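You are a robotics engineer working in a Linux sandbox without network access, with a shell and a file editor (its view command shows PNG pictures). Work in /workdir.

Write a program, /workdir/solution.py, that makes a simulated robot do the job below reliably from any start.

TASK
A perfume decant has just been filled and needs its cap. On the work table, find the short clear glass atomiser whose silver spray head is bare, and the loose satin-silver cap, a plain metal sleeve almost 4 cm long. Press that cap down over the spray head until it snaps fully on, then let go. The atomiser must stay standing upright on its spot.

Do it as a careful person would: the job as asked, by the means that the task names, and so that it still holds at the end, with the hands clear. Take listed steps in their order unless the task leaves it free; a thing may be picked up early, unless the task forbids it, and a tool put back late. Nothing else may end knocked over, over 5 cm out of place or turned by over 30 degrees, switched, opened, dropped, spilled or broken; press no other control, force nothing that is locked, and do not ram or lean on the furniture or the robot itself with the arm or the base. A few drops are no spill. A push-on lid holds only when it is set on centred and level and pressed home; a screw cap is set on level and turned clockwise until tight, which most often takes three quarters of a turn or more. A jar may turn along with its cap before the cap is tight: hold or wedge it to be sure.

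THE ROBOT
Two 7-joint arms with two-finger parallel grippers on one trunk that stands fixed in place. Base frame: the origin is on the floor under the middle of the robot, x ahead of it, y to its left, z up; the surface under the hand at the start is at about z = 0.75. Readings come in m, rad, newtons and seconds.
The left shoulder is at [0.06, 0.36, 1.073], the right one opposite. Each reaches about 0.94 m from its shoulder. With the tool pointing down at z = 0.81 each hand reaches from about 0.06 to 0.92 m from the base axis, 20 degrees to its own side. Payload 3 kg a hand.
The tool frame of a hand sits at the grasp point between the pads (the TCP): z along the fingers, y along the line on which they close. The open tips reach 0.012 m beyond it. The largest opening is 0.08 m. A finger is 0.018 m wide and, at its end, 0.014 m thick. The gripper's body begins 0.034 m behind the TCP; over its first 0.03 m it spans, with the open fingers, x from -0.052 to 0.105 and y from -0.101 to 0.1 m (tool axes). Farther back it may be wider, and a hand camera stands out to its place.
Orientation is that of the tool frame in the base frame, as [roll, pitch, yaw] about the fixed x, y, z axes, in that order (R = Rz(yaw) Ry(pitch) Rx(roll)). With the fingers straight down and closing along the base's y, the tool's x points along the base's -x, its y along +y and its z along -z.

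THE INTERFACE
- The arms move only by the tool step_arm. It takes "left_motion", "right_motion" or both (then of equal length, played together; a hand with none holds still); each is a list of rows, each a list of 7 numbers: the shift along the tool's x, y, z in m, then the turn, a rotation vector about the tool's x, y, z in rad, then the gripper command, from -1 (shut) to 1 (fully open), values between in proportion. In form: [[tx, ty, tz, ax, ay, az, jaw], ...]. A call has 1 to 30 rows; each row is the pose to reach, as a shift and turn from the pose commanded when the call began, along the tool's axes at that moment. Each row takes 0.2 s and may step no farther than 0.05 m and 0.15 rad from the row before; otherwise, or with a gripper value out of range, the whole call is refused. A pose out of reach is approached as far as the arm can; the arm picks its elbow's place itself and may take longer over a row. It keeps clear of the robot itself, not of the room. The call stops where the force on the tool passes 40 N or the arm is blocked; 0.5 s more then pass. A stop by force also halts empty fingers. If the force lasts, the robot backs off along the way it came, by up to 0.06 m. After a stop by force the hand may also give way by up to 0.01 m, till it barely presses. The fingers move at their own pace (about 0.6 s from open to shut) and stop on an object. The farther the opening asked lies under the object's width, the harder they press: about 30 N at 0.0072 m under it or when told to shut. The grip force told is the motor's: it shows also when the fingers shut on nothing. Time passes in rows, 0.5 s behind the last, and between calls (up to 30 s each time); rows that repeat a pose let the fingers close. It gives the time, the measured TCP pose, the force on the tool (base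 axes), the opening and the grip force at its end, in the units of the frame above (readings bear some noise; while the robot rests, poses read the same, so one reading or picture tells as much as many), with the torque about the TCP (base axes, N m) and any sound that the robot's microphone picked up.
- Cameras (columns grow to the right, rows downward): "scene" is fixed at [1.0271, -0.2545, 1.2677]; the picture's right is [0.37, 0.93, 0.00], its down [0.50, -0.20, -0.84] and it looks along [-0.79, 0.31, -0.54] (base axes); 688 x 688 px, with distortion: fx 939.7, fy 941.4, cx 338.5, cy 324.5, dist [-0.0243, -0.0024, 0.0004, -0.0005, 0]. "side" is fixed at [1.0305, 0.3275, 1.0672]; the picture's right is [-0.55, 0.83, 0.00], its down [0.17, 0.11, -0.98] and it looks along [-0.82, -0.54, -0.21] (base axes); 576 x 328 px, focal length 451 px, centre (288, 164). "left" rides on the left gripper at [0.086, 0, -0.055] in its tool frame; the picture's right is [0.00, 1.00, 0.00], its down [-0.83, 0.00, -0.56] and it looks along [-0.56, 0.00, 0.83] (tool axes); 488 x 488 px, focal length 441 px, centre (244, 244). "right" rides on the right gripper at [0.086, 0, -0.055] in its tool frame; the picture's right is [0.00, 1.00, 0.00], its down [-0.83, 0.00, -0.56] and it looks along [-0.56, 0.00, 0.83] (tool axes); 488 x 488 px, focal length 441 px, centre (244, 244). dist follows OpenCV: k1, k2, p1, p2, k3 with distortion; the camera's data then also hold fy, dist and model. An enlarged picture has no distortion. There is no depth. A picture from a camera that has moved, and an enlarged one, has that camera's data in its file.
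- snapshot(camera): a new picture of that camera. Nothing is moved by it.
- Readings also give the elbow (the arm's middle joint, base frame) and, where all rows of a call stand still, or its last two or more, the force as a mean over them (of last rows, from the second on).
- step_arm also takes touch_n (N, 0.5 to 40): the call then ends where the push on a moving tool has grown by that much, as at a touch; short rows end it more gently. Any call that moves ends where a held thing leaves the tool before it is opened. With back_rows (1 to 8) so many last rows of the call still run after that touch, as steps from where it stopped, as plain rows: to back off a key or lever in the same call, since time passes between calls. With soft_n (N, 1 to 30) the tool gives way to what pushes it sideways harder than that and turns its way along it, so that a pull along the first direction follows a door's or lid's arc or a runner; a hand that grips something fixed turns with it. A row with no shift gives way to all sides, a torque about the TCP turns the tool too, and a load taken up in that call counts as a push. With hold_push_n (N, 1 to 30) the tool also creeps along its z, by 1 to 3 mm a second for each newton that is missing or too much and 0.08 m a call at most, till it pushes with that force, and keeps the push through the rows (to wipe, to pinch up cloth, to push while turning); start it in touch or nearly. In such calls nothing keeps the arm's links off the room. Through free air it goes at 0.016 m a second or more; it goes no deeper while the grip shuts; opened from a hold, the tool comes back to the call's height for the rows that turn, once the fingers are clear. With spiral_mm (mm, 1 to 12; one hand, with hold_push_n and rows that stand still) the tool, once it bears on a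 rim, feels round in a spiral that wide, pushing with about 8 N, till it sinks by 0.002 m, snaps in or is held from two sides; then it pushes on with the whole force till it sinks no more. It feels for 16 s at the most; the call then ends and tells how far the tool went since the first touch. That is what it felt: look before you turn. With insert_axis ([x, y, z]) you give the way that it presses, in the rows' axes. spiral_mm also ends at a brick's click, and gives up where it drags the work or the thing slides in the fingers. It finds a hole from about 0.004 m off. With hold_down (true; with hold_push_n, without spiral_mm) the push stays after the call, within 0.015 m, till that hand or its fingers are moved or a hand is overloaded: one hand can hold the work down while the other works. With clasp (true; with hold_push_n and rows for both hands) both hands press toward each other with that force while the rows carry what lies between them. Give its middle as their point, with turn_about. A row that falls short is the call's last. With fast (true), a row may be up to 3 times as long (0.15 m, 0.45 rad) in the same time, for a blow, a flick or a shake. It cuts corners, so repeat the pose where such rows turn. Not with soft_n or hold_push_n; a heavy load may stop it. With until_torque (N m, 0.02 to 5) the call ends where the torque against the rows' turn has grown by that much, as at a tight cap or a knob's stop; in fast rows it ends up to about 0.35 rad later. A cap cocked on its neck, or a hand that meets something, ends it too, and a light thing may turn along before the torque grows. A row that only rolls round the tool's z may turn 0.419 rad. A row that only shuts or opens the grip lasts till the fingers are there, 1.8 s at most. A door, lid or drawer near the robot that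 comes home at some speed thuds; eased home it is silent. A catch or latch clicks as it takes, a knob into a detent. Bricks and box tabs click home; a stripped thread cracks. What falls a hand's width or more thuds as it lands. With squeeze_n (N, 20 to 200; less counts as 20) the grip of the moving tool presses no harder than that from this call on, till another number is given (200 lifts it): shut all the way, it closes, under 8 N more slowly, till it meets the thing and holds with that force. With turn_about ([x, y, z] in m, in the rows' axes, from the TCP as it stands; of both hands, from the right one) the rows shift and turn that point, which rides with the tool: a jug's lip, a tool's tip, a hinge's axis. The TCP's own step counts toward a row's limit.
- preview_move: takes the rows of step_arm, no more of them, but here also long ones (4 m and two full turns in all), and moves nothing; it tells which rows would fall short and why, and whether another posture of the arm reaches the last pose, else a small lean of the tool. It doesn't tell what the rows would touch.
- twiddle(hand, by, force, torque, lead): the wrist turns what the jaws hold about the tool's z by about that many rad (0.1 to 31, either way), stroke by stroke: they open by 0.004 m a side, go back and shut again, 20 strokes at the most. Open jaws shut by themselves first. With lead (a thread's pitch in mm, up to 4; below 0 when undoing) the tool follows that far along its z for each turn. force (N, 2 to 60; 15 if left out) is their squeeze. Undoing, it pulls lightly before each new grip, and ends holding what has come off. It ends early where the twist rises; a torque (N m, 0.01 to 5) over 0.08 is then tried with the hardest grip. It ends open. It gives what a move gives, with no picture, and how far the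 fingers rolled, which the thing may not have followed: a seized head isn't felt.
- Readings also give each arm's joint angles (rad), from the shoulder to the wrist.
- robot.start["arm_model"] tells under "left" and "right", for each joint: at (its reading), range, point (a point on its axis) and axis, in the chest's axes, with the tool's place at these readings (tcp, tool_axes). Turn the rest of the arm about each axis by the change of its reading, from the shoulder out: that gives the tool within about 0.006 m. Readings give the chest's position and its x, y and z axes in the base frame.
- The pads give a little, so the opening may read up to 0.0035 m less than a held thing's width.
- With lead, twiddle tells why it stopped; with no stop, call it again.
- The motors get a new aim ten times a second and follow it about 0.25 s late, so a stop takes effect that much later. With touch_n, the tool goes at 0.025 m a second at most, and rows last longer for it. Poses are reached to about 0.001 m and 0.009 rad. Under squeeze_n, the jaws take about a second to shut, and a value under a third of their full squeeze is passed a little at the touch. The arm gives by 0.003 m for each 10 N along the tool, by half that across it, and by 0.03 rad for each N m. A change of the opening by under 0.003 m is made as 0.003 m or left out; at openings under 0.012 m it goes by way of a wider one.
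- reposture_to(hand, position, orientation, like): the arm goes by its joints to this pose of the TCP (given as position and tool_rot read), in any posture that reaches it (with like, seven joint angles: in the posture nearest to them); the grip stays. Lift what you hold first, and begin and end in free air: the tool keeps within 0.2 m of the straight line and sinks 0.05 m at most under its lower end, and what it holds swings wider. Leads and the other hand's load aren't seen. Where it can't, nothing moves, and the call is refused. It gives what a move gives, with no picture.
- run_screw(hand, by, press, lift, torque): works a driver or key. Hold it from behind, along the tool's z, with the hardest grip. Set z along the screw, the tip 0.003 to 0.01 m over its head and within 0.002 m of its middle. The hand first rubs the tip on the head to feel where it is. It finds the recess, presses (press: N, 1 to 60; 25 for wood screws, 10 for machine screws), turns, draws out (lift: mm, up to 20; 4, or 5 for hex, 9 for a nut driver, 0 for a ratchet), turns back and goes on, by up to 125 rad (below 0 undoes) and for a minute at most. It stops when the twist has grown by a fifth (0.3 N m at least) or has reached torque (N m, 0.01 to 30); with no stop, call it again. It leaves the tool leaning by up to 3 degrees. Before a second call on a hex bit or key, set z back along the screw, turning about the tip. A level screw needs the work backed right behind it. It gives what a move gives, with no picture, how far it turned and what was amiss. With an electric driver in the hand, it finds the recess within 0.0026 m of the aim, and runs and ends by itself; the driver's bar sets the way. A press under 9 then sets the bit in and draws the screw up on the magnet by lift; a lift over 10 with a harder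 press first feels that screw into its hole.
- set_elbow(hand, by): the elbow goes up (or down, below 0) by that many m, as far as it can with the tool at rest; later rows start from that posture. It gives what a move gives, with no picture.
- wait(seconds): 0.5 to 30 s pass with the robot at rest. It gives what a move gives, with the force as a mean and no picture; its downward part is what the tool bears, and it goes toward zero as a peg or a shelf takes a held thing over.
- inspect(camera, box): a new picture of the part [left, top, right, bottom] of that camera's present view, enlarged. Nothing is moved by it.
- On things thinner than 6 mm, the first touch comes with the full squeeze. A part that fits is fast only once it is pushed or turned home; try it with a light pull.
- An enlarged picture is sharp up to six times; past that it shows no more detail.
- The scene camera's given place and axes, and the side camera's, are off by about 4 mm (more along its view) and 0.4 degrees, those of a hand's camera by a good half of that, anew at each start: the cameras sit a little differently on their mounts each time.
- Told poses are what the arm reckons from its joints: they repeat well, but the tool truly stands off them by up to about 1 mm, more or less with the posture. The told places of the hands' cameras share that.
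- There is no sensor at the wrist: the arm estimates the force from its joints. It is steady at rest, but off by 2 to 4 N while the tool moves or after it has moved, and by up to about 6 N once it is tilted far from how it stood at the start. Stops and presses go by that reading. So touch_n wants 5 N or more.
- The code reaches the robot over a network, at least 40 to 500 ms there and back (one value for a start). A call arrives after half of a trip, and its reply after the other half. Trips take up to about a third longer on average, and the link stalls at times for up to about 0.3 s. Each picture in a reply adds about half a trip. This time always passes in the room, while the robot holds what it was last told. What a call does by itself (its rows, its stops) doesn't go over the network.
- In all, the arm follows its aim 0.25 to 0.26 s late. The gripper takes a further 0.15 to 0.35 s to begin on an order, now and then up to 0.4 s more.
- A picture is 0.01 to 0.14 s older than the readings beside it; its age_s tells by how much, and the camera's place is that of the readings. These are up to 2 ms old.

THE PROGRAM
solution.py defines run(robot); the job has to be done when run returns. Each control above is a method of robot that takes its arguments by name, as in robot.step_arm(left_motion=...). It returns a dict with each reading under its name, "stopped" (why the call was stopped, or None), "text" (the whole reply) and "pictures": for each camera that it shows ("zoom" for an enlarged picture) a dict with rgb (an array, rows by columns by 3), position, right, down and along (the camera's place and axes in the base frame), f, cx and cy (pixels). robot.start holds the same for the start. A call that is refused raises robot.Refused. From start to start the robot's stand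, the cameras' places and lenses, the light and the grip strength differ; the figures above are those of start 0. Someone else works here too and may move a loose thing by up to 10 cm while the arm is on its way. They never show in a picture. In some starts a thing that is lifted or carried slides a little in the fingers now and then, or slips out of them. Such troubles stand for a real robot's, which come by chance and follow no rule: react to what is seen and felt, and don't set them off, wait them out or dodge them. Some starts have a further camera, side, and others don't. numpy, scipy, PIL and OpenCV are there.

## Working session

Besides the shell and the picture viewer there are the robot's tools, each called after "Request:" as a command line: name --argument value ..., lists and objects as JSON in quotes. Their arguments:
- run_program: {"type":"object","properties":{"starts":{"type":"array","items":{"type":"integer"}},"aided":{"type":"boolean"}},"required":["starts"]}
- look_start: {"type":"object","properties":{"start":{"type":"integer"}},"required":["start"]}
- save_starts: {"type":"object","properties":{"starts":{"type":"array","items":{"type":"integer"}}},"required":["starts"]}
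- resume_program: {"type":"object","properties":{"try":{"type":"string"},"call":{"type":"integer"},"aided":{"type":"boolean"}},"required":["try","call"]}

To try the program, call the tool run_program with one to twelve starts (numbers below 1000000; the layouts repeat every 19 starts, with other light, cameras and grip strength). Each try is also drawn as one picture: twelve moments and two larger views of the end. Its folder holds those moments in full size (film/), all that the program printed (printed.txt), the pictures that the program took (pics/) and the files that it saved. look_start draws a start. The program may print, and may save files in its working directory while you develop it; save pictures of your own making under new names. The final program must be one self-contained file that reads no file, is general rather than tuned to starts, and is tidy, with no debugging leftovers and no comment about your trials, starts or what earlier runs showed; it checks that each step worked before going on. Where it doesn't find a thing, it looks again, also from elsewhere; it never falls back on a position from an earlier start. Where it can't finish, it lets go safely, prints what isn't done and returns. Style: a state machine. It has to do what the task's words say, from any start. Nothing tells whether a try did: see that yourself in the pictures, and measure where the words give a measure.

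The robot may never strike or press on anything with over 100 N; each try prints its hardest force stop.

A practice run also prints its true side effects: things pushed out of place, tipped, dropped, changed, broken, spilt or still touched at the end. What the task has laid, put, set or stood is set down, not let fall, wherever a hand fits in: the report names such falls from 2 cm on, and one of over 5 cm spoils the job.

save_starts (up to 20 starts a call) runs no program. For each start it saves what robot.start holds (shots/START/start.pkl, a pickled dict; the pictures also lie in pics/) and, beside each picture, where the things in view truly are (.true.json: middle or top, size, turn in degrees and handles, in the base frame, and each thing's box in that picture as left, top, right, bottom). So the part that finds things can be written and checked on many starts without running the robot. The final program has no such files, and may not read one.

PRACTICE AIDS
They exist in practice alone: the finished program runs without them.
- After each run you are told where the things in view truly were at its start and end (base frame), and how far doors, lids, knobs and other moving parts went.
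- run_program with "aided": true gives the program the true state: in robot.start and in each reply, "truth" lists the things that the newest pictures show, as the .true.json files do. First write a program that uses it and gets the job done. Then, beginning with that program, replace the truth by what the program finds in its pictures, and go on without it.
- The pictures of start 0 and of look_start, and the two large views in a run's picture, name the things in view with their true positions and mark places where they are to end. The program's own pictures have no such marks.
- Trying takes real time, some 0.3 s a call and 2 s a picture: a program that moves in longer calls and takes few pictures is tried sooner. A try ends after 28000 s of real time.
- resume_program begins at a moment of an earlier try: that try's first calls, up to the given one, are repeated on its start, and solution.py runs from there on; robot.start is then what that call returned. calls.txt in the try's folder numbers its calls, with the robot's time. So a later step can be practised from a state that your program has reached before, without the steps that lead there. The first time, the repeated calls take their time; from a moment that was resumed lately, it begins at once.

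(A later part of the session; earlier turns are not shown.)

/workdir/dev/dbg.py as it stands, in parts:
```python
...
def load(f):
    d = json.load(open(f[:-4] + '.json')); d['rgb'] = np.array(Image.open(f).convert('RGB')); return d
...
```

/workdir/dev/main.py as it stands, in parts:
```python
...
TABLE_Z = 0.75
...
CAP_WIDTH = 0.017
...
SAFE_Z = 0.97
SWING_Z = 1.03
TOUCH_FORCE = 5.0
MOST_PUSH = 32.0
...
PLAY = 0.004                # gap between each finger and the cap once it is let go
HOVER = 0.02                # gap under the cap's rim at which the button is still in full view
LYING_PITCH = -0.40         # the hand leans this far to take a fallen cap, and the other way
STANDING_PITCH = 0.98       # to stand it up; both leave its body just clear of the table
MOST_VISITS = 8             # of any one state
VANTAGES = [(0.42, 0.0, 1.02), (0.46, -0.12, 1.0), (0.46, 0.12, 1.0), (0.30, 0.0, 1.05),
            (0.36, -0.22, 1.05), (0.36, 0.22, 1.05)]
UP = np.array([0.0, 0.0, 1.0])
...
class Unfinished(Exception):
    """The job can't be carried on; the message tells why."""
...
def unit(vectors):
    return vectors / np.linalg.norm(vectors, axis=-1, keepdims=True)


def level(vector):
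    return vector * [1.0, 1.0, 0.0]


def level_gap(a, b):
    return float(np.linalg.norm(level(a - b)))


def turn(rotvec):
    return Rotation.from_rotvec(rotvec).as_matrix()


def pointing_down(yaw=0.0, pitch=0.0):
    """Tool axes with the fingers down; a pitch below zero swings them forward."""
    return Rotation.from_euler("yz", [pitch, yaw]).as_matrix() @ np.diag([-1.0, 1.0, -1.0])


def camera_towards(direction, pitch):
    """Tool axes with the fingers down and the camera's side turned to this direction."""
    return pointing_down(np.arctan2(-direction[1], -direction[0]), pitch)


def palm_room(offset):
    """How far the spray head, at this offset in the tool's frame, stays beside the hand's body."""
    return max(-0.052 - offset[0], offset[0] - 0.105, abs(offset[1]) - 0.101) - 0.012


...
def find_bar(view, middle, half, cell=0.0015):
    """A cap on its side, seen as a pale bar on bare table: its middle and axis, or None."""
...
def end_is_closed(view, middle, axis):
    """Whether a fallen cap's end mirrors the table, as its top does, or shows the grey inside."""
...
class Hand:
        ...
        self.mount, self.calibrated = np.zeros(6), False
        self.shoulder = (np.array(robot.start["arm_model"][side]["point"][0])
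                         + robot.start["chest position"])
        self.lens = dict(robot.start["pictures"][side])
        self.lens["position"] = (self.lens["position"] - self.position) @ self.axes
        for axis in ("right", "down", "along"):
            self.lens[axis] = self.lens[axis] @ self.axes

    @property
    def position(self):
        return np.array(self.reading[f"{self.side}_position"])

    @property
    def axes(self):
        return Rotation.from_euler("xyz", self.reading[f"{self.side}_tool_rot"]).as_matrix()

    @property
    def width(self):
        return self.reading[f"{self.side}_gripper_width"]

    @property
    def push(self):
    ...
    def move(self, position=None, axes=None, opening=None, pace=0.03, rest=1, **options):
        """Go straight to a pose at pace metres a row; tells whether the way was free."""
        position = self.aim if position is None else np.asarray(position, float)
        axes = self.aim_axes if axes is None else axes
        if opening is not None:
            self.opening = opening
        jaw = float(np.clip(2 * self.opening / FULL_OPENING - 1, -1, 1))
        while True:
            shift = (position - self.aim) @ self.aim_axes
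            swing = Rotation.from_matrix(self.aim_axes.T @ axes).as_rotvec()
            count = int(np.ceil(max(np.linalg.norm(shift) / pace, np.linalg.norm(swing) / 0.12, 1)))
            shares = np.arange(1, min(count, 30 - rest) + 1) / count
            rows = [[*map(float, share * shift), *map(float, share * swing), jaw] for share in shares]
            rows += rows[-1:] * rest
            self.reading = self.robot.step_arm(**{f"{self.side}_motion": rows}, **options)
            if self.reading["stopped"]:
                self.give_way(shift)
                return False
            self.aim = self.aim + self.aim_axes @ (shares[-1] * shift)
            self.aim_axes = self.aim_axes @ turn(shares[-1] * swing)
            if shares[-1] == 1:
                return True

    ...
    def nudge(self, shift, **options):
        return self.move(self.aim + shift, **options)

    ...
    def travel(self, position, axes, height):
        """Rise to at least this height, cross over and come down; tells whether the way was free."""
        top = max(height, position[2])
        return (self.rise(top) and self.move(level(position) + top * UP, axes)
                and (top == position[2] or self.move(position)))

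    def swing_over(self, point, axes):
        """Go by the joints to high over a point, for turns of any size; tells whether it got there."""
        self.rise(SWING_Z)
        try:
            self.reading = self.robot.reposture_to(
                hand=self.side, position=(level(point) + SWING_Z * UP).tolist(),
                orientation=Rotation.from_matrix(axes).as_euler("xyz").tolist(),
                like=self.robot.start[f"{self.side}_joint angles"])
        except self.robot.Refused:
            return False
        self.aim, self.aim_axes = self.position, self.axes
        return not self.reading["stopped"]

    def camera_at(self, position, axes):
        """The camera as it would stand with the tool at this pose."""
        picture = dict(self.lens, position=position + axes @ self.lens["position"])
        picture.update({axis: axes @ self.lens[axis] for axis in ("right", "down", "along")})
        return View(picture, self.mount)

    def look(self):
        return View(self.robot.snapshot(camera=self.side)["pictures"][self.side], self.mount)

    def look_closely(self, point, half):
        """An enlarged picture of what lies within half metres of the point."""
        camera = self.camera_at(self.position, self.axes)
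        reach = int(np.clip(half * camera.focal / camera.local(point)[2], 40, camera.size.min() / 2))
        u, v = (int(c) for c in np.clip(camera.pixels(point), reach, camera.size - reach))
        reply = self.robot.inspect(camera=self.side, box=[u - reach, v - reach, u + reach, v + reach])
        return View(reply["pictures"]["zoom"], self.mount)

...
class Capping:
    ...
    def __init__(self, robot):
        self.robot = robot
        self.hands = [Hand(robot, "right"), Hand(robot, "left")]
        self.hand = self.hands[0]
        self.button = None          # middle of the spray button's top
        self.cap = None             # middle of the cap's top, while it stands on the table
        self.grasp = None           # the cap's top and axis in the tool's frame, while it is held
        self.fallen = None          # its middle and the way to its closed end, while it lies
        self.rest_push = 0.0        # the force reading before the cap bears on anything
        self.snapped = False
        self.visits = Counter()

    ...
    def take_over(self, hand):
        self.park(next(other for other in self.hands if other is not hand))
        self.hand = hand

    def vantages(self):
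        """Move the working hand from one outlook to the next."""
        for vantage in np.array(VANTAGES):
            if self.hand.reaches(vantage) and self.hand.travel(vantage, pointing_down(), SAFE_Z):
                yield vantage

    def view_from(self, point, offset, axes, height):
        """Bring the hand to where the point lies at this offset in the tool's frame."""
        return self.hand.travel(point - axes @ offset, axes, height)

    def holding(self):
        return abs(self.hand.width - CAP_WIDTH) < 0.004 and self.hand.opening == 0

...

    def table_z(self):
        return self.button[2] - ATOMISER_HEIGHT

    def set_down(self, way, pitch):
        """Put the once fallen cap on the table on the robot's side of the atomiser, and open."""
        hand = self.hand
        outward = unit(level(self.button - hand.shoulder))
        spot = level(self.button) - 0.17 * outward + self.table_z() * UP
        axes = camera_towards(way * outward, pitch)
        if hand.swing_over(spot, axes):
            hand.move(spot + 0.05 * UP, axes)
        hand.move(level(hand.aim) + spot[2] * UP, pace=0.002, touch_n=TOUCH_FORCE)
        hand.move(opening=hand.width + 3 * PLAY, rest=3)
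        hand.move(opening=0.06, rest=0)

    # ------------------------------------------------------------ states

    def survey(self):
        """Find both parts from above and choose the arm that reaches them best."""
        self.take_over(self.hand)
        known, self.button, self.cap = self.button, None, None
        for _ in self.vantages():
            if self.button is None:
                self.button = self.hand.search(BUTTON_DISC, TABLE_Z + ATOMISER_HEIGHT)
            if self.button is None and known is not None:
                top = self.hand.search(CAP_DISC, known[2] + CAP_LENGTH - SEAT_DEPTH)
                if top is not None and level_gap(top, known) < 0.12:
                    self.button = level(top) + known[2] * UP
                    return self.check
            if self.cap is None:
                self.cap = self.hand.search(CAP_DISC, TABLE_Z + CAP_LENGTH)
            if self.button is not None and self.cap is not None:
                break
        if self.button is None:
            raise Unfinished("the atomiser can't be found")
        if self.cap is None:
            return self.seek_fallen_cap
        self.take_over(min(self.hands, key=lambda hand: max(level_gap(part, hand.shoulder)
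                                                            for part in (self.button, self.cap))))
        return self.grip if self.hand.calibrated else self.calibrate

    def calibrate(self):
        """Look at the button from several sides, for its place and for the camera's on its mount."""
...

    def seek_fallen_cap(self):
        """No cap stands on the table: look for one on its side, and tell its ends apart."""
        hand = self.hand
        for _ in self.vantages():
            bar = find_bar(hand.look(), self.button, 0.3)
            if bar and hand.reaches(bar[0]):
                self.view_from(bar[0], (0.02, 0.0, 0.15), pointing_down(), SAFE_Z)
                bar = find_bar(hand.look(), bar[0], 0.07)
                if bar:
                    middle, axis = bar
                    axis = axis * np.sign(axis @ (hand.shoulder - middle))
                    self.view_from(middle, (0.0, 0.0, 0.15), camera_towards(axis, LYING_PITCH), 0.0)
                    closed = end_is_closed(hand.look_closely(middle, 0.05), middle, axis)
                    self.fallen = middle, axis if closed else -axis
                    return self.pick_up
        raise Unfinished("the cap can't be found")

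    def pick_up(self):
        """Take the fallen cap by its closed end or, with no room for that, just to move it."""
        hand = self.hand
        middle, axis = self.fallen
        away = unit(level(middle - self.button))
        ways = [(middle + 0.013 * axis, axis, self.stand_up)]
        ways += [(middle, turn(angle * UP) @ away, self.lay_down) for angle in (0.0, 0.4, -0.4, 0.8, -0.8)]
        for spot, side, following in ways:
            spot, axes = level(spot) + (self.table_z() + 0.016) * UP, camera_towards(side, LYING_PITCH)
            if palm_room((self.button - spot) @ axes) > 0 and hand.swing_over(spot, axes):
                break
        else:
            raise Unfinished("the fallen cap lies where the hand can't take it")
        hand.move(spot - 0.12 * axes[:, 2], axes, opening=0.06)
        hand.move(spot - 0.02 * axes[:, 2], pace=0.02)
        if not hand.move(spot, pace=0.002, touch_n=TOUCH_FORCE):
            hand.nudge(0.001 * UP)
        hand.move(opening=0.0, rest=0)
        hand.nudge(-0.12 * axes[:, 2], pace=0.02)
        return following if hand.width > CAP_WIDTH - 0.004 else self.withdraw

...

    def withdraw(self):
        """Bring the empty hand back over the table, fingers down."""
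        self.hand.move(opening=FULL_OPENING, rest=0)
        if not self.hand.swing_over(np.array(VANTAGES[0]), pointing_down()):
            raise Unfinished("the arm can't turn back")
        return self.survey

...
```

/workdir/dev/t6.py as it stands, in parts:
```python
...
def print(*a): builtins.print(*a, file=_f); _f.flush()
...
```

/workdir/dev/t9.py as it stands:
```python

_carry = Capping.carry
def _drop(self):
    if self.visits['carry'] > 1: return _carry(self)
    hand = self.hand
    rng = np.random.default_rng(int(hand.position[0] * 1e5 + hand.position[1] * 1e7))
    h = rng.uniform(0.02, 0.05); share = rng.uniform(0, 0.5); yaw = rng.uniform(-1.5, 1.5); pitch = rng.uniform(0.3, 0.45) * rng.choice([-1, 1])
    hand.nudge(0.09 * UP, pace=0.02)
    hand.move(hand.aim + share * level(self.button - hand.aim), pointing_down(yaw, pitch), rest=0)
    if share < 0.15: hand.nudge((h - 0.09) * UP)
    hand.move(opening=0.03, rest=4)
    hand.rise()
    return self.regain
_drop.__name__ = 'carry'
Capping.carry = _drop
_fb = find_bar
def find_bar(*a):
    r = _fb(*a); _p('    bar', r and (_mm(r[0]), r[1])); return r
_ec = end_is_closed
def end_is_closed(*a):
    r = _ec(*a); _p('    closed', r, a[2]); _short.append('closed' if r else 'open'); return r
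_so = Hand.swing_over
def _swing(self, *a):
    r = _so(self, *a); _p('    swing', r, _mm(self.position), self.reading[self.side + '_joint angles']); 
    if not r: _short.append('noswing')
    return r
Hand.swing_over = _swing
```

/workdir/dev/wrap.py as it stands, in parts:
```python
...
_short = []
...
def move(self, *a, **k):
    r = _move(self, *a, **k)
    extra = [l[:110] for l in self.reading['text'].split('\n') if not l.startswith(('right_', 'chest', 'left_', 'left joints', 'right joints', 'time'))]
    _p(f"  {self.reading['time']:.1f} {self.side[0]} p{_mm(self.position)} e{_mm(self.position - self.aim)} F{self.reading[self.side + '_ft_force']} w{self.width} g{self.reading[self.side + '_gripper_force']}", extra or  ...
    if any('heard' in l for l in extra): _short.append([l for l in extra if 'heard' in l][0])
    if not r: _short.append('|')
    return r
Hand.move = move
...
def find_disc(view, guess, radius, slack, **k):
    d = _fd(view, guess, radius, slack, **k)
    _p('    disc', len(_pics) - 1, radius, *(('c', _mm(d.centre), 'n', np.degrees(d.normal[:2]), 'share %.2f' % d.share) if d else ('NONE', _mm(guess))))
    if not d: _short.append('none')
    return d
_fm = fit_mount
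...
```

```bash
cd /workdir; awk '/== pick_up/{n++} n==1' runs/024_start20/log.txt | awk '/== survey/{exit} 1' | cut -c1-330; echo; awk '/== pick_up/{n++} n==2' runs/024_start21/log.txt | awk '/== survey/{exit} 1' | cut -c1-330;  grep -B3 closed runs/024_start21/log.txt | sed -n 6,9p | cut -c1-200; echo;  awk '/== pick_up/{n++} n==2' runs/024_start23/log.txt | awk '/== survey/{exit} 1' | cut -c1-330
```

```text
== pick_up left
  95.1 l p[ 608.1  143.4 1030.1] e[-6.64 25.37  0.1 ] F[-1.9, -0.2, 0.6] w0.0333 g0.0 
    swing True [ 617.9   73.  1030. ] [-0.761, 0.569, 1.286, 1.993, -0.271, 0.784, -0.913]
  98.5 l p[614.4 119.6 877.3] e[-0.26  0.25 -0.56] F[-2.5, 0.0, 1.3] w0.0602 g0.0 
  100.3 l p[616.9  80.8 785.2] e[-0.31  0.31 -0.55] F[-0.9, 0.4, -0.7] w0.0602 g0.0 
  103.3 l p[617.2  72.8 767.2] e[-0.52  0.08 -0.13] F[-1.2, -0.5, 0.1] w0.0602 g0.0 
  104.6 l p[617.3  72.8 767.2] e[-0.42  0.08 -0.13] F[-1.2, -0.5, 0.1] w0.016 g33.3 
  106.6 l p[614.  119.2 877.7] e[-0.66 -0.15 -0.16] F[-1.1, -0.1, 0.5] w0.016 g32.4 
== stand_up left
  108.4 l p[ 614.6  120.  1029.8] e[-0.06  0.65 -0.2 ] F[-1.1, 0.0, 0.5] w0.016 g32.7 
    swing True [ 481.    60.3 1029.8] [-1.169, 1.328, 1.703, 2.63, -2.264, 0.894, -1.885]
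  114.0 l p[480.8  59.6 836.2] e[-0.33 -0.32 34.87] F[-3.9, 2.1, 1.6] w0.016 g32.5 ['left hand out of reach, approached as far as the arm can: row 7 (row 7: joint 5 at its end (1 is at the should']
  115.3 l p[480.9  59.3 833.1] e[-0.23 -0.62 81.77] F[-3.6, 1.7, 1.6] w0.016 g32.7 ['left hand out of reach, approached as far as the arm can: row 3 (row 3: joint 5 at its end (1 is at the should']
  117.1 l p[480.9  59.6 833.1] e[-0.23 -0.32 81.77] F[-3.4, 1.8, 1.7] w0.0278 g0.1 
  118.3 l p[480.9  59.6 833.1] e[-0.23 -0.32 81.77] F[-3.4, 1.9, 1.7] w0.0598 g0.0 
== withdraw left
  119.3 l p[480.9  59.6 833.1] e[-0.23 -0.32 81.77] F[-3.4, 1.8, 1.6] w0.08 g0.1 
  122.0 l p[ 482.6   57.8 1112.5] e[ 1.47 -2.12 82.5 ] F[-1.7, 1.8, 1.3] w0.08 g0.1 
    swing True [ 420.     0.5 1030.5] [0.305, -0.079, 0.473, 2.262, 0.049, 0.949, 0.749]

== pick_up right
  158.9 r p[ 353.6 -218.5 1032.5] e[ 30.5  -14.16   2.5 ] F[2.1, -0.2, 1.5] w0.0797 g0.0 
    swing True [ 362.8 -181.3 1029.7] [0.213, -0.827, 0.422, 2.988, 0.545, 0.583, -0.36]
  162.6 r p[ 342.4 -193.7  951.7] e[20.44 11.3  74.91] F[1.7, 1.9, 2.2] w0.0598 g0.2 ['right hand out of reach, approached as far as the arm can: row 4 (row 4: joint 4 at its end (1 is at the shoul']
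  164.4 r p[ 375.9 -174.   859.2] e[20.21 11.53 74.52] F[1.4, 2.0, 0.0] w0.0598 g0.0 
  167.3 r p[ 382.4 -170.4  840.9] e[19.97 11.24 74.64] F[2.1, 0.2, 1.8] w0.0598 g0.1 
  168.5 r p[ 382.4 -170.4  840.9] e[19.97 11.24 74.64] F[2.0, 0.0, 1.9] w0.0 g25.6 
  170.5 r p[ 342.4 -193.8  951.1] e[20.44 11.2  74.31] F[2.2, 1.8, -0.1] w0.0 g25.0 
== withdraw right
  171.8 r p[ 342.4 -193.8  951.1] e[20.44 11.2  74.31] F[2.0, 1.7, -0.3] w0.08 g0.0 
  173.6 r p[ 342.4 -193.3 1104.9] e[20.44 11.7  74.9 ] F[2.6, 1.4, 1.8] w0.08 g0.0 
    swing True [ 420.3   -0.2 1030. ] [0.3, -0.077, 0.478, 2.26, 0.049, 0.948, 0.75]
    bar (array([ 373.69, -175.14,  758.5 ]), array([ 0.87,  0.5 , -0.  ]))
  157.3 r p[ 341.1 -220.8  899.3] e[ 18.   -16.46   2.64] F[2.6, 1.9, 0.2] w0.0797 g0.0 ['right hand out of reach, approached as far as the arm can: row 5 (row 5: joint 4 at its end (1 is at the shoul
    truth [(' overcap', [0.374, -0.175, 0.758], 90, 120.0), ('atomiser', [0.52, -0.09, 0.777], 0, 90.0)]
    closed True [-0.87 -0.5   0.  ]

== pick_up right
  180.8 r p[ 409.4 -207.9 1031.4] e[  0.83 -18.62   1.4 ] F[0.1, 0.3, -0.3] w0.0799 g0.1 
    swing True [ 449.8 -169.2 1029.6] [0.086, -0.475, 0.424, 2.766, 0.408, 0.442, -0.291]
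  185.4 r p[ 407.5 -189.5  881.8] e[0.11 0.37 0.25] F[0.9, 0.6, 0.6] w0.0601 g0.0 
  187.4 r p[ 442.8 -172.   790.1] e[0.49 0.64 0.65] F[-0.2, 0.3, 1.4] w0.0601 g0.0 
  190.5 r p[ 449.3 -168.6  771.5] e[0.   0.6  0.48] F[0.2, -0.1, 1.8] w0.0601 g0.0 
  192.3 r p[ 449.2 -168.6  771.5] e[-0.1   0.6   0.48] F[0.2, 0.0, 1.5] w0.0152 g40.8 
  194.4 r p[ 407.2 -189.5  881.3] e[-0.19  0.37 -0.25] F[-0.1, 0.3, -0.3] w0.0152 g39.4 
== stand_up right
  196.2 r p[ 407.  -189.4 1025.9] e[0. 0. 0.] F[0.1, 0.5, -0.6] w0.0 g27.8 ['stopped in row 5 (right hand): the held thing left the tool; the commanded pose is now the measured one']
    swing True [ 463.5 -162.5 1029.7] [1.503, -0.993, -1.264, 2.784, -2.227, 0.6, -1.656]
  203.8 r p[ 464.  -160.4  865. ] e[ 0.28  2.19 59.98] F[0.8, -0.5, 1.3] w0.0 g27.7 ['right hand out of reach, approached as far as the arm can: row 6 (row 6: joint 5 at its end (1 is at the shoul']
  205.2 r p[ 463.5 -161.5  862.1] e[ -0.22   1.09 107.08] F[0.4, 0.2, 0.6] w0.0 g28.3 ['right hand out of reach, approached as far as the arm can: row 3 (row 3: joint 5 at its end (1 is at the shoul']
  207.2 r p[ 463.7 -161.5  862.1] e[ -0.02   1.09 107.08] F[0.9, 0.4, 0.8] w0.0119 g0.0 
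  209.1 r p[ 463.7 -161.5  862.1] e[ -0.02   1.09 107.08] F[0.9, 0.4, 0.8] w0.0601 g0.0 
== withdraw right
  210.4 r p[ 463.7 -161.5  862.1] e[ -0.02   1.09 107.08] F[0.8, 0.4, 0.8] w0.0799 g0.1 
  213.2 r p[ 465.8 -161.1 1138. ] e[  2.08   1.49 108.  ] F[0.1, 0.4, -0.9] w0.0799 g0.0 
    swing True [ 420.3   -0.  1029.9] [0.36, -0.075, 0.421, 2.262, 0.038, 0.946, 0.759]
```

```bash
cd /workdir; grep -ho "hand out of reach.\{0,80\}\|.\{40\}other arm.\{0,30\}" runs/02[1-4]*/log.txt | sed 's/[0-9]\+/N/g' | sort | uniq -c | sort -rn | head -5; cat > dev/ik.py <<'E'
import pickle, numpy as np, sys
sys.path.insert(0,'/workdir/dev')
from main import *
np.set_printoptions(precision=2,suppress=True,linewidth=200)
s=pickle.load(open('/workdir/shots/0/start.pkl','rb')); M=s['arm_model']['right']
at=np.array(M['at']); P=np.array(M['point']); A=np.array(M['axis']); rng=np.array(M['range']); chest=np.array(s['chest position'])
T=np.array(M['tool_axes']).T
def fk(q):
    R=np.eye(3); t=np.zeros(3)
    for i in range(7):
        r=turn(A[i]*(q[i]-at[i])); t=t+R@(P[i]-r@P[i]); R=R@r
    return R@np.array(M['tcp'])+t+chest, R@T
def ik(p,R,q):
    for _ in range(40):
        p0,R0=fk(q); e=np.r_[p-p0, Rotation.from_matrix(R@R0.T).as_rotvec()*0.3]
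        if np.linalg.norm(e)<2e-4: break
        J=np.array([np.r_[(fk(q+d)[0]-p0), Rotation.from_matrix(fk(q+d)[1]@R0.T).as_rotvec()*0.3]/1e-4 for d in 1e-4*np.eye(7)]).T
        q=q+np.linalg.solve(J.T@J+1e-4*np.eye(7),J.T@e).clip(-.3,.3)
    return q
sh=P[0]+chest
for dist in (0.5,0.6):
  for rel in (-2.1,-1.57,-1.05,-0.5,0.5,1.05,1.57,2.1):
    o=turn(0.5*UP)@np.array([1.,0,0]); spot=level(sh)+dist*o; side=turn(rel*UP)@o
    yaw=0.5+rel+np.pi; yaw=yaw if rel<0.7 else yaw-2*np.pi
    q=at.copy()
    for k in np.linspace(0,1,9): q=ik(spot+1.03*UP,pointing_down(yaw*k,0),q)
    for k in np.linspace(0,1,5): q=ik(spot+1.03*UP,pointing_down(yaw,0.98*k),q)
    q1=q
    for z in np.linspace(1.03,0.78,5): q=ik(spot+z*UP,pointing_down(yaw,0.98),q)
    mg=lambda q: np.minimum(q-rng[:,0],rng[:,1]-q).min()
    print(dist,rel,q1,round(mg(q1),2),q,round(mg(q),2))
E
python3 dev/ik.py
```

```text
     30 hand out of reach, approached as far as the arm can: row N (row N: joint N at its end (N is at th
     14 hand out of reach, approached as far as the arm can: row N (row N: the arm would meet the other
      4 hand out of reach, approached as far as the arm can: row N (row N: the arm would meet the other a
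      3 hand out of reach, approached as far as the arm can: row N (row N: joint N at its end (N is at 
0.5 -2.1 [ 0.53  0.32  0.27  1.84 -0.69  1.79 -0.59] 1.2 [ 0.54  0.77  0.21  1.82 -0.78  1.47 -0.32] 0.95
0.5 -1.57 [ 0.49  0.09  0.33  2.18 -0.95  1.42 -0.82] 0.85 [ 0.53  0.64  0.25  2.1  -1.2   1.25 -0.39] 0.94
0.5 -1.05 [ 0.33 -0.13  0.4   2.47 -1.25  0.94 -0.98] 0.57 [ 0.37  0.55  0.36  2.33 -1.75  1.08 -0.38] 0.71
0.5 -0.5 [-0.43 -0.36  0.89  2.55 -1.84  0.19 -0.82] 0.49 [-0.31  0.68  0.82  2.5  -2.49  1.1  -0.56] 0.37
0.5 0.5 [ 1.5  -0.39 -0.95  2.54  1.85  0.16 -5.49] -1.84 [ 1.35  0.7  -0.86  2.51  2.5   1.12 -5.7 ] -2.05
0.5 1.05 [ 0.3  -0.12 -0.04  2.47  1.28  0.98  0.97] 0.57 [ 0.29  0.52 -0.02  2.32  1.66  0.93  0.36] 0.72
0.5 1.57 [0.16 0.09 0.03 2.19 0.93 1.4  0.83] 0.85 [0.17 0.63 0.06 2.11 1.06 1.11 0.45] 0.93
0.5 2.1 [0.15 0.31 0.09 1.85 0.62 1.74 0.65] 1.19 [0.19 0.76 0.09 1.84 0.6  1.37 0.43] 0.97
0.6 -2.1 [ 0.56  0.63  0.24  1.37 -0.78  1.93 -0.7 ] 1.09 [ 0.57  1.02  0.21  1.34 -0.81  1.64 -0.48] 0.7
0.6 -1.57 [ 0.5   0.37  0.3   1.82 -1.02  1.49 -0.89] 1.22 [ 0.55  0.83  0.22  1.74 -1.18  1.31 -0.56] 0.9
0.6 -1.05 [ 0.36  0.15  0.35  2.15 -1.31  1.01 -1.03] 0.89 [ 0.44  0.7   0.26  2.02 -1.69  1.03 -0.56] 1.02
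0.6 -0.5 [ 0.14  0.05  0.38  2.27 -1.79  0.44 -1.04] 0.76 [ 0.21  0.65  0.36  2.15 -2.36  0.8  -0.51] 0.5
0.6 0.5 [-0.86  0.3   1.43  2.25  1.7   0.18 -5.34] -1.69 [-0.22  0.78  0.65  2.05  2.35  0.38 -6.32] -2.67
0.6 1.05 [0.15 0.14 0.17 2.15 1.26 0.95 1.05] 0.89 [0.15 0.69 0.19 2.02 1.5  0.8  0.55] 1.02
0.6 1.57 [0.07 0.36 0.19 1.84 0.89 1.39 0.95] 1.13 [0.11 0.82 0.18 1.76 0.93 1.12 0.66] 0.91
0.6 2.1 [0.11 0.63 0.22 1.39 0.58 1.82 0.81] 1.1 [0.16 1.02 0.18 1.36 0.52 1.52 0.61] 0.71
```

```bash
cd /workdir; python3 - <<'E'
s=open('dev/main.py').read()
def rep(a,b):
    global s
    assert s.count(a)==1,(s.count(a),a)
    s=s.replace(a,b)
def between(a,b,new):
    global s
    i=s.index(a); j=s.index(b,i); s=s[:i]+new+s[j:]
rep('''            if self.reading["stopped"]:
                self.give_way''','''            if self.reading["stopped"] or "out of reach" in self.reading["text"]:
                self.give_way''')
between('    def table_z(self):','    # ------------------------------------------------------------ states','''    def touch_down(self, spot, axes):
        """Come in along the fingers, then straight down to where the table is felt."""
        hand = self.hand
        above = spot + 0.012 * UP
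        if not (hand.move(above - 0.12 * axes[:, 2], axes) and hand.move(above, pace=0.02)):
            return False
        hand.move(spot - 0.006 * UP, pace=0.001, touch_n=TOUCH_FORCE)
        return True

    def set_down(self, spot, axes):
        """Put the once fallen cap down here or, if the arm can't, back where it was taken."""
        hand = self.hand
        for pose in ((spot, axes), self.taken):
            if hand.swing_over(*pose) and self.touch_down(*pose):
                break
        hand.move(opening=hand.width + 3 * PLAY, rest=3)

    def bearings(self):
        """Level directions at the atomiser: away from the shoulder, and across that, outwards."""
        outward = unit(level(self.button - self.hand.shoulder))
        across = np.cross(UP, outward)
        return outward, across * np.sign(across[0])

''')
between('        for spot, side, following in ways:','    def withdraw(self):','''        hand.move(opening=0.06, rest=0)
        for spot, side, following in ways:
            spot, axes = level(spot) + LYING_Z * UP, camera_towards(side, LYING_PITCH)
            if (palm_room((self.button - spot) @ axes) > 0 and hand.swing_over(spot, axes)
                    and self.touch_down(spot, axes)):
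                break
        else:
            raise Unfinished("the fallen cap lies where the hand can't take it")
        self.taken = spot, axes
        hand.move(hand.position + 0.001 * UP)
        hand.move(opening=0.0, rest=0)
        hand.nudge(-0.12 * axes[:, 2], pace=0.02)
        return following if hand.width > CAP_WIDTH - 0.004 else self.withdraw

    def stand_up(self):
        """Lean the hand the other way and set the cap on its rim."""
        outward, across = self.bearings()
        self.set_down(level(self.button) - 0.15 * outward + STANDING_Z * UP,
                      camera_towards(across, STANDING_PITCH))
        return self.withdraw

    def lay_down(self):
        """Lay the cap where there is room to take it by its end."""
        outward, across = self.bearings()
        self.set_down(level(self.button) - 0.19 * across + LYING_Z * UP,
                      camera_towards(-outward, LYING_PITCH))
        return self.withdraw

''')
rep('''LYING_PITCH = -0.40         # the hand leans this far to take a fallen cap, and the other way
STANDING_PITCH = 0.98       # to stand it up; both leave its body just clear of the table
''','''LYING_PITCH = -0.40         # the hand leans this far to take a fallen cap, and the other way
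STANDING_PITCH = 0.98       # to stand it up; both leave its body just clear of the table
LYING_Z = TABLE_Z + 0.0145  # the TCP's height in each of the two
STANDING_Z = TABLE_Z + 0.033
''')
rep('''        self.rest_push = 0.0 ''','''        self.taken = None           # the tool's pose as it took the fallen cap
        self.rest_push = 0.0 ''')
open('dev/main.py','w').write(s)
w=open('dev/wrap.py').read()
w=w.replace("    if not d: _short.append('none')\n","    if not d and slack != 0.015: _short.append('none')\n")
open('dev/wrap.py','w').write(w)
E
cat dev/main.py dev/wrap.py dev/t9.py > solution.py; python3 -c "import solution"; rm -f log.txt
```

```text
(no output)
```

Request:
run_program --starts '[20,21,23,24]' --aided true

```text
start 20: the program ran to its end; ended at 170 s after 132 calls; force stops 0; side effects: decant work overcap tipped; picture: runs/025_start20/film.png
truly, at the start (base frame, m): spray pump middle [0.62, -0.04, 0.787], turned 90.0 degrees; short silver-capped atomiser button middle [0.62, -0.04, 0.817], slid to -0.0 (shut 0.0, open 0.003); toner cap middle [0.851, -0.214, 0.918], turned 178.0 degrees; long satin overcap middle [0.62, 0.1, 0.768], turned 90.0 degrees; short silver-capped perfume atomiser middle [0.62, -0.04, 0.777], turned 90.0 degrees; lettered box lid middle [0.722, -0.454, 0.778], turned 91.0 degrees; test tube middle [0.852, 0.192, 0.832], turned 90.0 degrees; toner bottle middle [0.851, -0.214, 0.835], turned 178.0 degrees; test tube middle [0.85, 0.167, 0.832], turned 90.0 degrees; test tube middle [0.853, 0.217, 0.832], turned 90.0 degrees; test tube middle [0.848, 0.142, 0.832], turned 90.0 degrees; flat gift box middle [0.722, -0.454, 0.77], turned 91.0 degrees; test tube middle [0.846, 0.117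, 0.832], turned 90.0 degrees; square sample cap middle [0.882, 0.215, 0.838], turned 98.0 degrees; wide sample cap middle [0.877, 0.14, 0.82], turned 90.0 degrees; flacon cap middle [0.829, -0.129, 0.764], turned 93.0 degrees
truly, at the end (base frame, m): spray pump middle [0.62, -0.04, 0.787], turned 90.0 degrees; long satin overcap middle [0.513, -0.196, 0.758], turned 54.0 degrees; short silver-capped atomiser button middle [0.62, -0.04, 0.817], slid to -0.0 (shut 0.0, open 0.003); short silver-capped perfume atomiser middle [0.62, -0.04, 0.777], turned 90.0 degrees; toner cap middle [0.851, -0.214, 0.918], turned 178.0 degrees; toner bottle middle [0.851, -0.214, 0.835], turned 178.0 degrees; lettered box lid middle [0.722, -0.454, 0.778], turned 91.0 degrees; flacon cap middle [0.829, -0.129, 0.764], turned 93.0 degrees; flat gift box middle [0.722, -0.454, 0.77], turned 91.0 degrees; flacon cap middle [0.833, -0.021, 0.764], turned 84.0 degrees; wide sample cap middle [0.908, -0.21, 0.813], turned 90.0 degrees
truly, parts that move: short silver-capped atomiser button slides from 0 (shut) to 3 (open) mm: -0 at the start, -0 to -0 on the way, -0 at the end
Not done: the cap is not known to be snapped on, as the fallen cap lies where the hand can't take it.
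survey calibrate grip heard: thud regain none none survey | seek_fallen_cap open pick_up | lay_down | withdraw survey | seek_fallen_cap open pick_up noswing noswing noswing noswing noswing | give_up

start 21: the program ran to its end; ended at 101 s after 90 calls; force stops 0; side effects: none; picture: runs/025_start21/film.png
truly, at the start (base frame, m): spray pump middle [0.52, -0.09, 0.787], turned 90.0 degrees; toner cap middle [0.751, -0.264, 0.918], turned 178.0 degrees; short silver-capped atomiser button middle [0.52, -0.09, 0.817], slid to -0.0 (shut 0.0, open 0.003); toner bottle middle [0.751, -0.264, 0.835], turned 178.0 degrees; short silver-capped perfume atomiser middle [0.52, -0.09, 0.777], turned 90.0 degrees; sample cap middle [0.783, -0.239, 0.815], turned 90.0 degrees; sample cap middle [0.792, -0.261, 0.814], turned 90.0 degrees; flacon cap middle [0.729, -0.179, 0.764], turned 93.0 degrees; test tube middle [0.753, 0.167, 0.832], turned 90.0 degrees; test tube middle [0.752, 0.142, 0.832], turned 90.0 degrees; wide sample cap middle [0.808, -0.26, 0.813], turned 90.0 degrees; white-capped sample tube middle [0.783, -0.239, 0.781], turned 90.0 degrees; test tube middle [0.75, 0.117, 0.832], turned 90.0 degrees; square sample cap middle [0.782, 0.165, 0.838], turned 98.0 degrees; square sample cap middle [0.781, 0.14, 0.842], turned 86.0 degrees; yellow-capped sample tube middle [0.792, -0.261, 0.781], turned 90.0 degrees
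truly, at the end (base frame, m): spray pump middle [0.52, -0.09, 0.787], turned 91.0 degrees; long satin overcap middle [0.52, -0.09, 0.816], turned -146.0 degrees; short silver-capped atomiser button middle [0.52, -0.09, 0.817], slid to -0.0 (shut 0.0, open 0.003); short silver-capped perfume atomiser middle [0.52, -0.09, 0.777], turned 91.0 degrees; toner cap middle [0.751, -0.264, 0.918], turned 178.0 degrees; flacon cap middle [0.733, -0.071, 0.764], turned 84.0 degrees; flacon cap middle [0.729, -0.179, 0.764], turned 93.0 degrees; test tube middle [0.746, 0.067, 0.832], turned 90.0 degrees; test tube middle [0.748, 0.092, 0.832], turned 90.0 degrees; toner bottle middle [0.751, -0.264, 0.835], turned 178.0 degrees; dropper cap middle [0.797, 0.0, 0.806], turned 125.0 degrees; test tube middle [0.75, 0.117, 0.832], turned 90.0 degrees; sample cap middle [0.783, -0.239, 0.815], turned 90.0 degrees; black perfume flacon middle [0.786, -0.077, 0.764], turned 84.0 degrees; large storage basket middle [0.626, 0.482, 0.83], turned 89.0 degrees; wide sample cap middle [0.777, 0.09, 0.82], turned 90.0 degrees
truly, parts that move: short silver-capped atomiser button slides from 0 (shut) to 3 (open) mm: -0 at the start, -0 to -0 on the way, -0 at the end
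The cap is snapped on and the atomiser stands upright.
survey calibrate grip heard: thud regain none none survey grip carry align lower | press heard: snap check finish

start 23: the program ran to its end; ended at 614 s after 427 calls; force stops 0; side effects: none; picture: runs/025_start23/film.png
truly, at the start (base frame, m): spray pump middle [0.62, -0.09, 0.787], turned 90.0 degrees; short silver-capped atomiser button middle [0.62, -0.09, 0.817], slid to -0.0 (shut 0.0, open 0.003); short silver-capped perfume atomiser middle [0.62, -0.09, 0.777], turned 90.0 degrees; toner cap middle [0.851, -0.264, 0.918], turned 178.0 degrees; long satin overcap middle [0.62, 0.05, 0.768], turned 90.0 degrees; toner bottle middle [0.851, -0.264, 0.835], turned 178.0 degrees; test tube middle [0.852, 0.142, 0.832], turned 90.0 degrees; test tube middle [0.85, 0.117, 0.832], turned 90.0 degrees; test tube middle [0.853, 0.167, 0.832], turned 90.0 degrees; test tube middle [0.848, 0.092, 0.832], turned 90.0 degrees; test tube middle [0.846, 0.067, 0.832], turned 90.0 degrees; square sample cap middle [0.882, 0.165, 0.838], turned 98.0 degrees; flacon cap middle [0.829, -0.179, 0.764], turned 93.0 degrees; lettered box lid middle [0.722, -0.504, 0.778], turned 91.0 degrees; sample cap middle [0.883, -0.239, 0.815], turned 90.0 degrees; wide sample cap middle [0.877, 0.09, 0.82], turned 90.0 degrees
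truly, at the end (base frame, m): spray pump middle [0.619, -0.09, 0.787], turned 91.0 degrees; long satin overcap middle [0.619, -0.09, 0.816], turned 72.0 degrees; short silver-capped atomiser button middle [0.619, -0.09, 0.817], slid to -0.0 (shut 0.0, open 0.003); short silver-capped perfume atomiser middle [0.619, -0.09, 0.777], turned 91.0 degrees; toner cap middle [0.851, -0.264, 0.918], turned 178.0 degrees; flacon cap middle [0.833, -0.071, 0.764], turned 84.0 degrees; flacon cap middle [0.829, -0.179, 0.764], turned 93.0 degrees; test tube middle [0.846, 0.067, 0.832], turned 90.0 degrees; test tube middle [0.848, 0.092, 0.832], turned 90.0 degrees; toner bottle middle [0.851, -0.264, 0.835], turned 178.0 degrees; dropper cap middle [0.897, 0.0, 0.806], turned 125.0 degrees; sample cap middle [0.883, -0.239, 0.815], turned 90.0 degrees; test tube middle [0.85, 0.117, 0.832], turned 90.0 degrees; black perfume flacon middle [0.886, -0.077, 0.764], turned 84.0 degrees; wide sample cap middle [0.877, 0.09, 0.82], turned 90.0 degrees; green perfume flacon middle [0.881, -0.176, 0.764], turned 93.0 degrees
truly, parts that move: short silver-capped atomiser button slides from 0 (shut) to 3 (open) mm: -0 at the start, -0 to -0 on the way, -0 at the end
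The cap is snapped on and the atomiser stands upright.
survey calibrate grip heard: thud | regain none none survey | seek_fallen_cap open pick_up noswing | lay_down | heard: thud | | withdraw survey | seek_fallen_cap closed pick_up | stand_up heard: thud | | withdraw survey | seek_fallen_cap closed pick_up | stand_up | withdraw survey grip carry | regain none none survey | seek_fallen_cap closed pick_up | stand_up heard: thud | | withdraw survey | seek_fallen_cap open pick_up | stand_up | withdraw survey grip carry align lower | | press heard: snap check finish

start 24: the program ran to its end; ended at 112 s after 95 calls; force stops 0; side effects: none; picture: runs/025_start24/film.png
truly, at the start (base frame, m): spray pump middle [0.62, -0.04, 0.787], turned 90.0 degrees; long satin overcap middle [0.62, 0.1, 0.768], turned 90.0 degrees; test tube middle [0.853, 0.217, 0.832], turned 90.0 degrees; test tube middle [0.852, 0.192, 0.832], turned 90.0 degrees; test tube middle [0.85, 0.167, 0.832], turned 90.0 degrees; test tube middle [0.848, 0.142, 0.832], turned 90.0 degrees; square sample cap middle [0.881, 0.19, 0.842], turned 86.0 degrees; square sample cap middle [0.882, 0.215, 0.838], turned 98.0 degrees; test tube middle [0.846, 0.117, 0.832], turned 90.0 degrees; wide sample cap middle [0.877, 0.14, 0.82], turned 90.0 degrees; red-capped sample vial middle [0.882, 0.215, 0.796], turned 98.0 degrees; yellow-capped sample vial middle [0.881, 0.19, 0.798], turned 86.0 degrees; test tube rack middle [0.863, 0.154, 0.786], turned 86.0 degrees; short silver-capped atomiser button middle [0.62, -0.04, 0.817], slid to -0.0 (shut 0.0, open 0.003); gold-capped sample vial middle [0.877, 0.14, 0.787], turned 90.0 degrees; slim glass vial middle [0.88,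 0.396, 0.819], turned 88.0 degrees
truly, at the end (base frame, m): spray pump middle [0.62, -0.04, 0.787], turned 90.0 degrees; long satin overcap middle [0.62, -0.04, 0.816], turned 104.0 degrees; short silver-capped atomiser button middle [0.62, -0.04, 0.817], slid to -0.0 (shut 0.0, open 0.003); short silver-capped perfume atomiser middle [0.62, -0.04, 0.777], turned 90.0 degrees; toner cap middle [0.851, -0.214, 0.918], turned 178.0 degrees; flacon cap middle [0.833, -0.021, 0.764], turned 84.0 degrees; flacon cap middle [0.829, -0.129, 0.764], turned 93.0 degrees; test tube middle [0.846, 0.117, 0.832], turned 90.0 degrees; test tube middle [0.848, 0.142, 0.832], turned 90.0 degrees; toner bottle middle [0.851, -0.214, 0.835], turned 178.0 degrees; dropper cap middle [0.896, 0.05, 0.806], turned 125.0 degrees; test tube middle [0.85, 0.167, 0.832], turned 90.0 degrees; sample cap middle [0.883, -0.189, 0.815], turned 90.0 degrees; black perfume flacon middle [0.886, -0.027, 0.764], turned 84.0 degrees; wide sample cap middle [0.877, 0.14, 0.82], turned 90.0 degrees; green perfume flacon middle [0.881, -0.126, 0.764], turned 93.0 degrees
truly, parts that move: short silver-capped atomiser button slides from 0 (shut) to 3 (open) mm: -0 at the start, -0 to -0 on the way, -0 at the end
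The cap is snapped on and the atomiser stands upright.
survey calibrate grip regain none none survey grip carry align lower | press heard: snap check finish
```

```bash
cd /workdir; grep -n -B1 -A0 "left the tool\|thud" runs/025_start23/log.txt | cut -c1-250; echo; awk '/== grip/{n++} n==2' runs/025_start23/log.txt | awk '/== survey/{exit} 1' | tail -14 | cut -c1-230; grep -l "left the tool" runs/*/log.txt runs/*/calls.txt
```

```text
47-    held [ 0.6   0.61 -3.  ] rim-button [  0.25 140.46 -71.75]
48:  41.6 r p[620.4  50.2 873.4] e[0. 0. 0.] F[0.0, 0.1, 0.3] w0.0 g30.5 ['heard: thud', 'stopped in row 6 (right hand): the held thing left the tool; the commanded pose is now the measured one']
--
127-    swing True [ 533.7   81.9 1029.9] [0.476, 0.197, 0.291, 2.058, -0.342, 0.536, 0.562]
128:  129.3 r p[491.7  63.7 887.5] e[0. 0. 0.] F[0.4, 0.9, 1.2] w0.0 g30.9 ['heard: thud', 'stopped in row 7 (right hand): the held thing left the tool; the commanded pose is now the measured one']
--
218-    swing True [ 482.1 -154.  1029.9] [0.471, 0.014, 0.311, 2.278, -0.923, 1.405, -0.805]
219:  224.6 r p[453.1 -92.4 913.3] e[0. 0. 0.] F[0.4, -0.3, -0.9] w0.0 g31.3 ['heard: thud', 'stopped in row 5 (right hand): the held thing left the tool; the commanded pose is now the measured one']
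--
347-== carry right
348:  354.8 r p[ 484.9 -154.2  886.5] e[0. 0. 0.] F[0.3, 0.0, -0.9] w0.0 g31.1 ['stopped in row 7 (right hand): the held thing left the tool; the commanded pose is now the measured one']
--
415-    swing True [ 482.3 -153.7 1030.1] [0.649, 0.012, 0.131, 2.278, -0.92, 1.403, -0.805]
416:  423.4 r p[439.1 -65.7 861.2] e[0. 0. 0.] F[-0.7, 1.0, -1.0] w0.0 g31.3 ['heard: thud', 'stopped in row 8 (right hand): the held thing left the tool; the commanded pose is now the measured one']

  352.5 r p[ 485.7 -154.8  783. ] e[1.14 0.24 0.06] F[1.0, 0.6, 1.3] w0.0158 g40.2 
    truth [(' overcap', [0.484, -0.154, 0.768], 0, 131.0), ('atomiser', [0.62, -0.09, 0.777], 0, 90.0)]
    disc 104 0.00769 c [ 484.22 -154.22  786.91] n [-0.28 -0.18] share 1.00
    held [ 1.46  0.59 -3.92] rim-button [-132.47  -65.91  -75.55]
== carry right
  354.8 r p[ 484.9 -154.2  886.5] e[0. 0. 0.] F[0.3, 0.0, -0.9] w0.0 g31.1 ['stopped in row 7 (right hand): the held thing left the tool; the commanded pose is now the measured one']
== regain right
  356.3 r p[ 485.1 -154.3  886.2] e[ 0.2 -0.1 -0.3] F[0.3, -0.1, -0.1] w0.0251 g0.0 
    truth [(' overcap', [0.497, -0.151, 0.758], 90, 103.0), ('atomiser', [0.62, -0.09, 0.777], 0, 90.0)]
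    disc 105 0.00769 NONE [ 483.62 -153.72  890.11]
    truth [(' overcap', [0.497, -0.151, 0.758], 90, 103.0), ('atomiser', [0.62, -0.09, 0.777], 0, 90.0)]
    disc 106 0.00769 NONE [ 483.62 -153.72  890.11]
  359.5 r p[ 485.1 -154.3  886.2] e[ 0.2 -0.1 -0.3] F[0.2, -0.1, -0.1] w0.033 g0.0 
  361.2 r p[ 485.  -154.2  921.6] e[0.1 0.  0.1] F[-0.3, 0.4, -0.2] w0.033 g0.0 
runs/017_start6/log.txt
runs/017_start8/log.txt
runs/024_start23/log.txt
runs/025_start23/log.txt
```

```bash
cd /workdir; python3 - <<'E'
s=open('dev/main.py').read()
def rep(a,b):
    global s
    assert s.count(a)==1,(s.count(a),a)
    s=s.replace(a,b)
def between(a,b,new):
    global s
    i=s.index(a); j=s.index(b,i); s=s[:i]+new+s[j:]
between('    def swing_over(','    def camera_at','''    def swing_over(self, point, axes, height):
        """Turn the hand over a point by way of the middle of the wrist's range, to allow any yaw."""
        x, y, _ = point - self.shoulder
        middle = pointing_down(np.arctan2(y, x) - np.sign(self.shoulder[1]) * np.pi / 4)
        return self.travel(level(point) + height * UP, middle, height) and self.move(axes=axes)

''')
rep('SWING_Z = 1.03\n','CARRY_Z = 0.88              # clears the atomiser with the hand leaning either way\nEASY_REACH = 0.53           # leaves the wrist free to turn and lean\n')
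rep('MOST_VISITS = 8 ','MOST_VISITS = 20')
between('    def set_down(','    def bearings','''    def set_down(self, spot, axes):
        """Put the once fallen cap down here or, if the arm can't, back where it was taken."""
        hand = self.hand
        for pose in ((spot, axes), self.taken):
            if not hand.grips or (hand.swing_over(*pose, CARRY_Z) and self.touch_down(*pose)):
                break
        hand.move(opening=hand.width + 3 * PLAY, rest=3)

''')
rep('''    @property
    def push(self):''','''    @property
    def grips(self):
        return self.opening == 0 and self.width > CAP_WIDTH - 0.004

    @property
    def push(self):''')
rep("return abs(self.hand.width - CAP_WIDTH) < 0.004 and self.hand.opening == 0","return self.hand.grips and self.hand.width < CAP_WIDTH + 0.004")
rep("hand.swing_over(spot, axes)\n","hand.swing_over(spot, axes, SAFE_Z)\n")
rep("return following if hand.width > CAP_WIDTH - 0.004 else self.withdraw","return following if hand.grips else self.withdraw")
rep('''        self.set_down(level(self.button) - 0.19 * across + LYING_Z * UP,
''','''        self.set_down(level(self.hand.shoulder) + EASY_REACH * unit(outward - 0.4 * across) + LYING_Z * UP,
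''')
rep('''        if not self.hand.swing_over(np.array(VANTAGES[0]), pointing_down()):
            raise Unfinished("the arm can't turn back")
''','''        self.hand.swing_over(np.array(VANTAGES[0]), pointing_down(), SAFE_Z)
''')
between('    def seek_fallen_cap(','    def pick_up','''    def seek_fallen_cap(self):
        """No cap stands on the table: look for one that lies on its side."""
        for _ in self.vantages():
            self.fallen = find_bar(self.hand.look(), self.button, 0.36)
            if self.fallen:
                return self.size_up
        raise Unfinished("the cap can't be found")

    def size_up(self):
        """Look closely at the fallen cap with the better placed hand, and tell its ends apart."""
        spot = self.fallen[0]
        self.take_over(min(self.hands, key=lambda hand: abs(level_gap(spot, hand.shoulder) - EASY_REACH)))
        hand = self.hand
        self.view_from(spot, (0.02, 0.0, 0.15), camera_towards(hand.shoulder - spot, 0.0), SAFE_Z)
        bar = find_bar(hand.look(), spot, 0.07)
        if bar is None:
            return self.survey
        middle, axis = bar
        axis = axis * np.sign(axis @ (hand.shoulder - middle))
        self.view_from(middle, (0.0, 0.0, 0.15), camera_towards(axis, LYING_PITCH), 0.0)
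        closed = end_is_closed(hand.look_closely(middle, 0.05), middle, axis)
        self.fallen = middle, (axis if closed else -axis)
        return self.pick_up

''')
open('dev/main.py','w').write(s)
t=open('dev/t9.py').read()
t=t.replace("h = rng.uniform(0.02, 0.05); share = rng.uniform(0, 0.5)","h = rng.uniform(0.05, 0.09); share = rng.uniform(0, 0.65)")
open('dev/t9.py','w').write(t)
w=open('dev/wrap.py').read()
w=w.replace("    if not r: _short.append('|')\n","    if not r: _short.append('SLIP' if 'left the tool' in self.reading['text'] else '>' if 'out of reach' in self.reading['text'] else '|')\n")
open('dev/wrap.py','w').write(w)
E
cat dev/main.py dev/wrap.py dev/t9.py > solution.py; python3 -c "import solution"; rm -f log.txt
```

```text
(no output)
```

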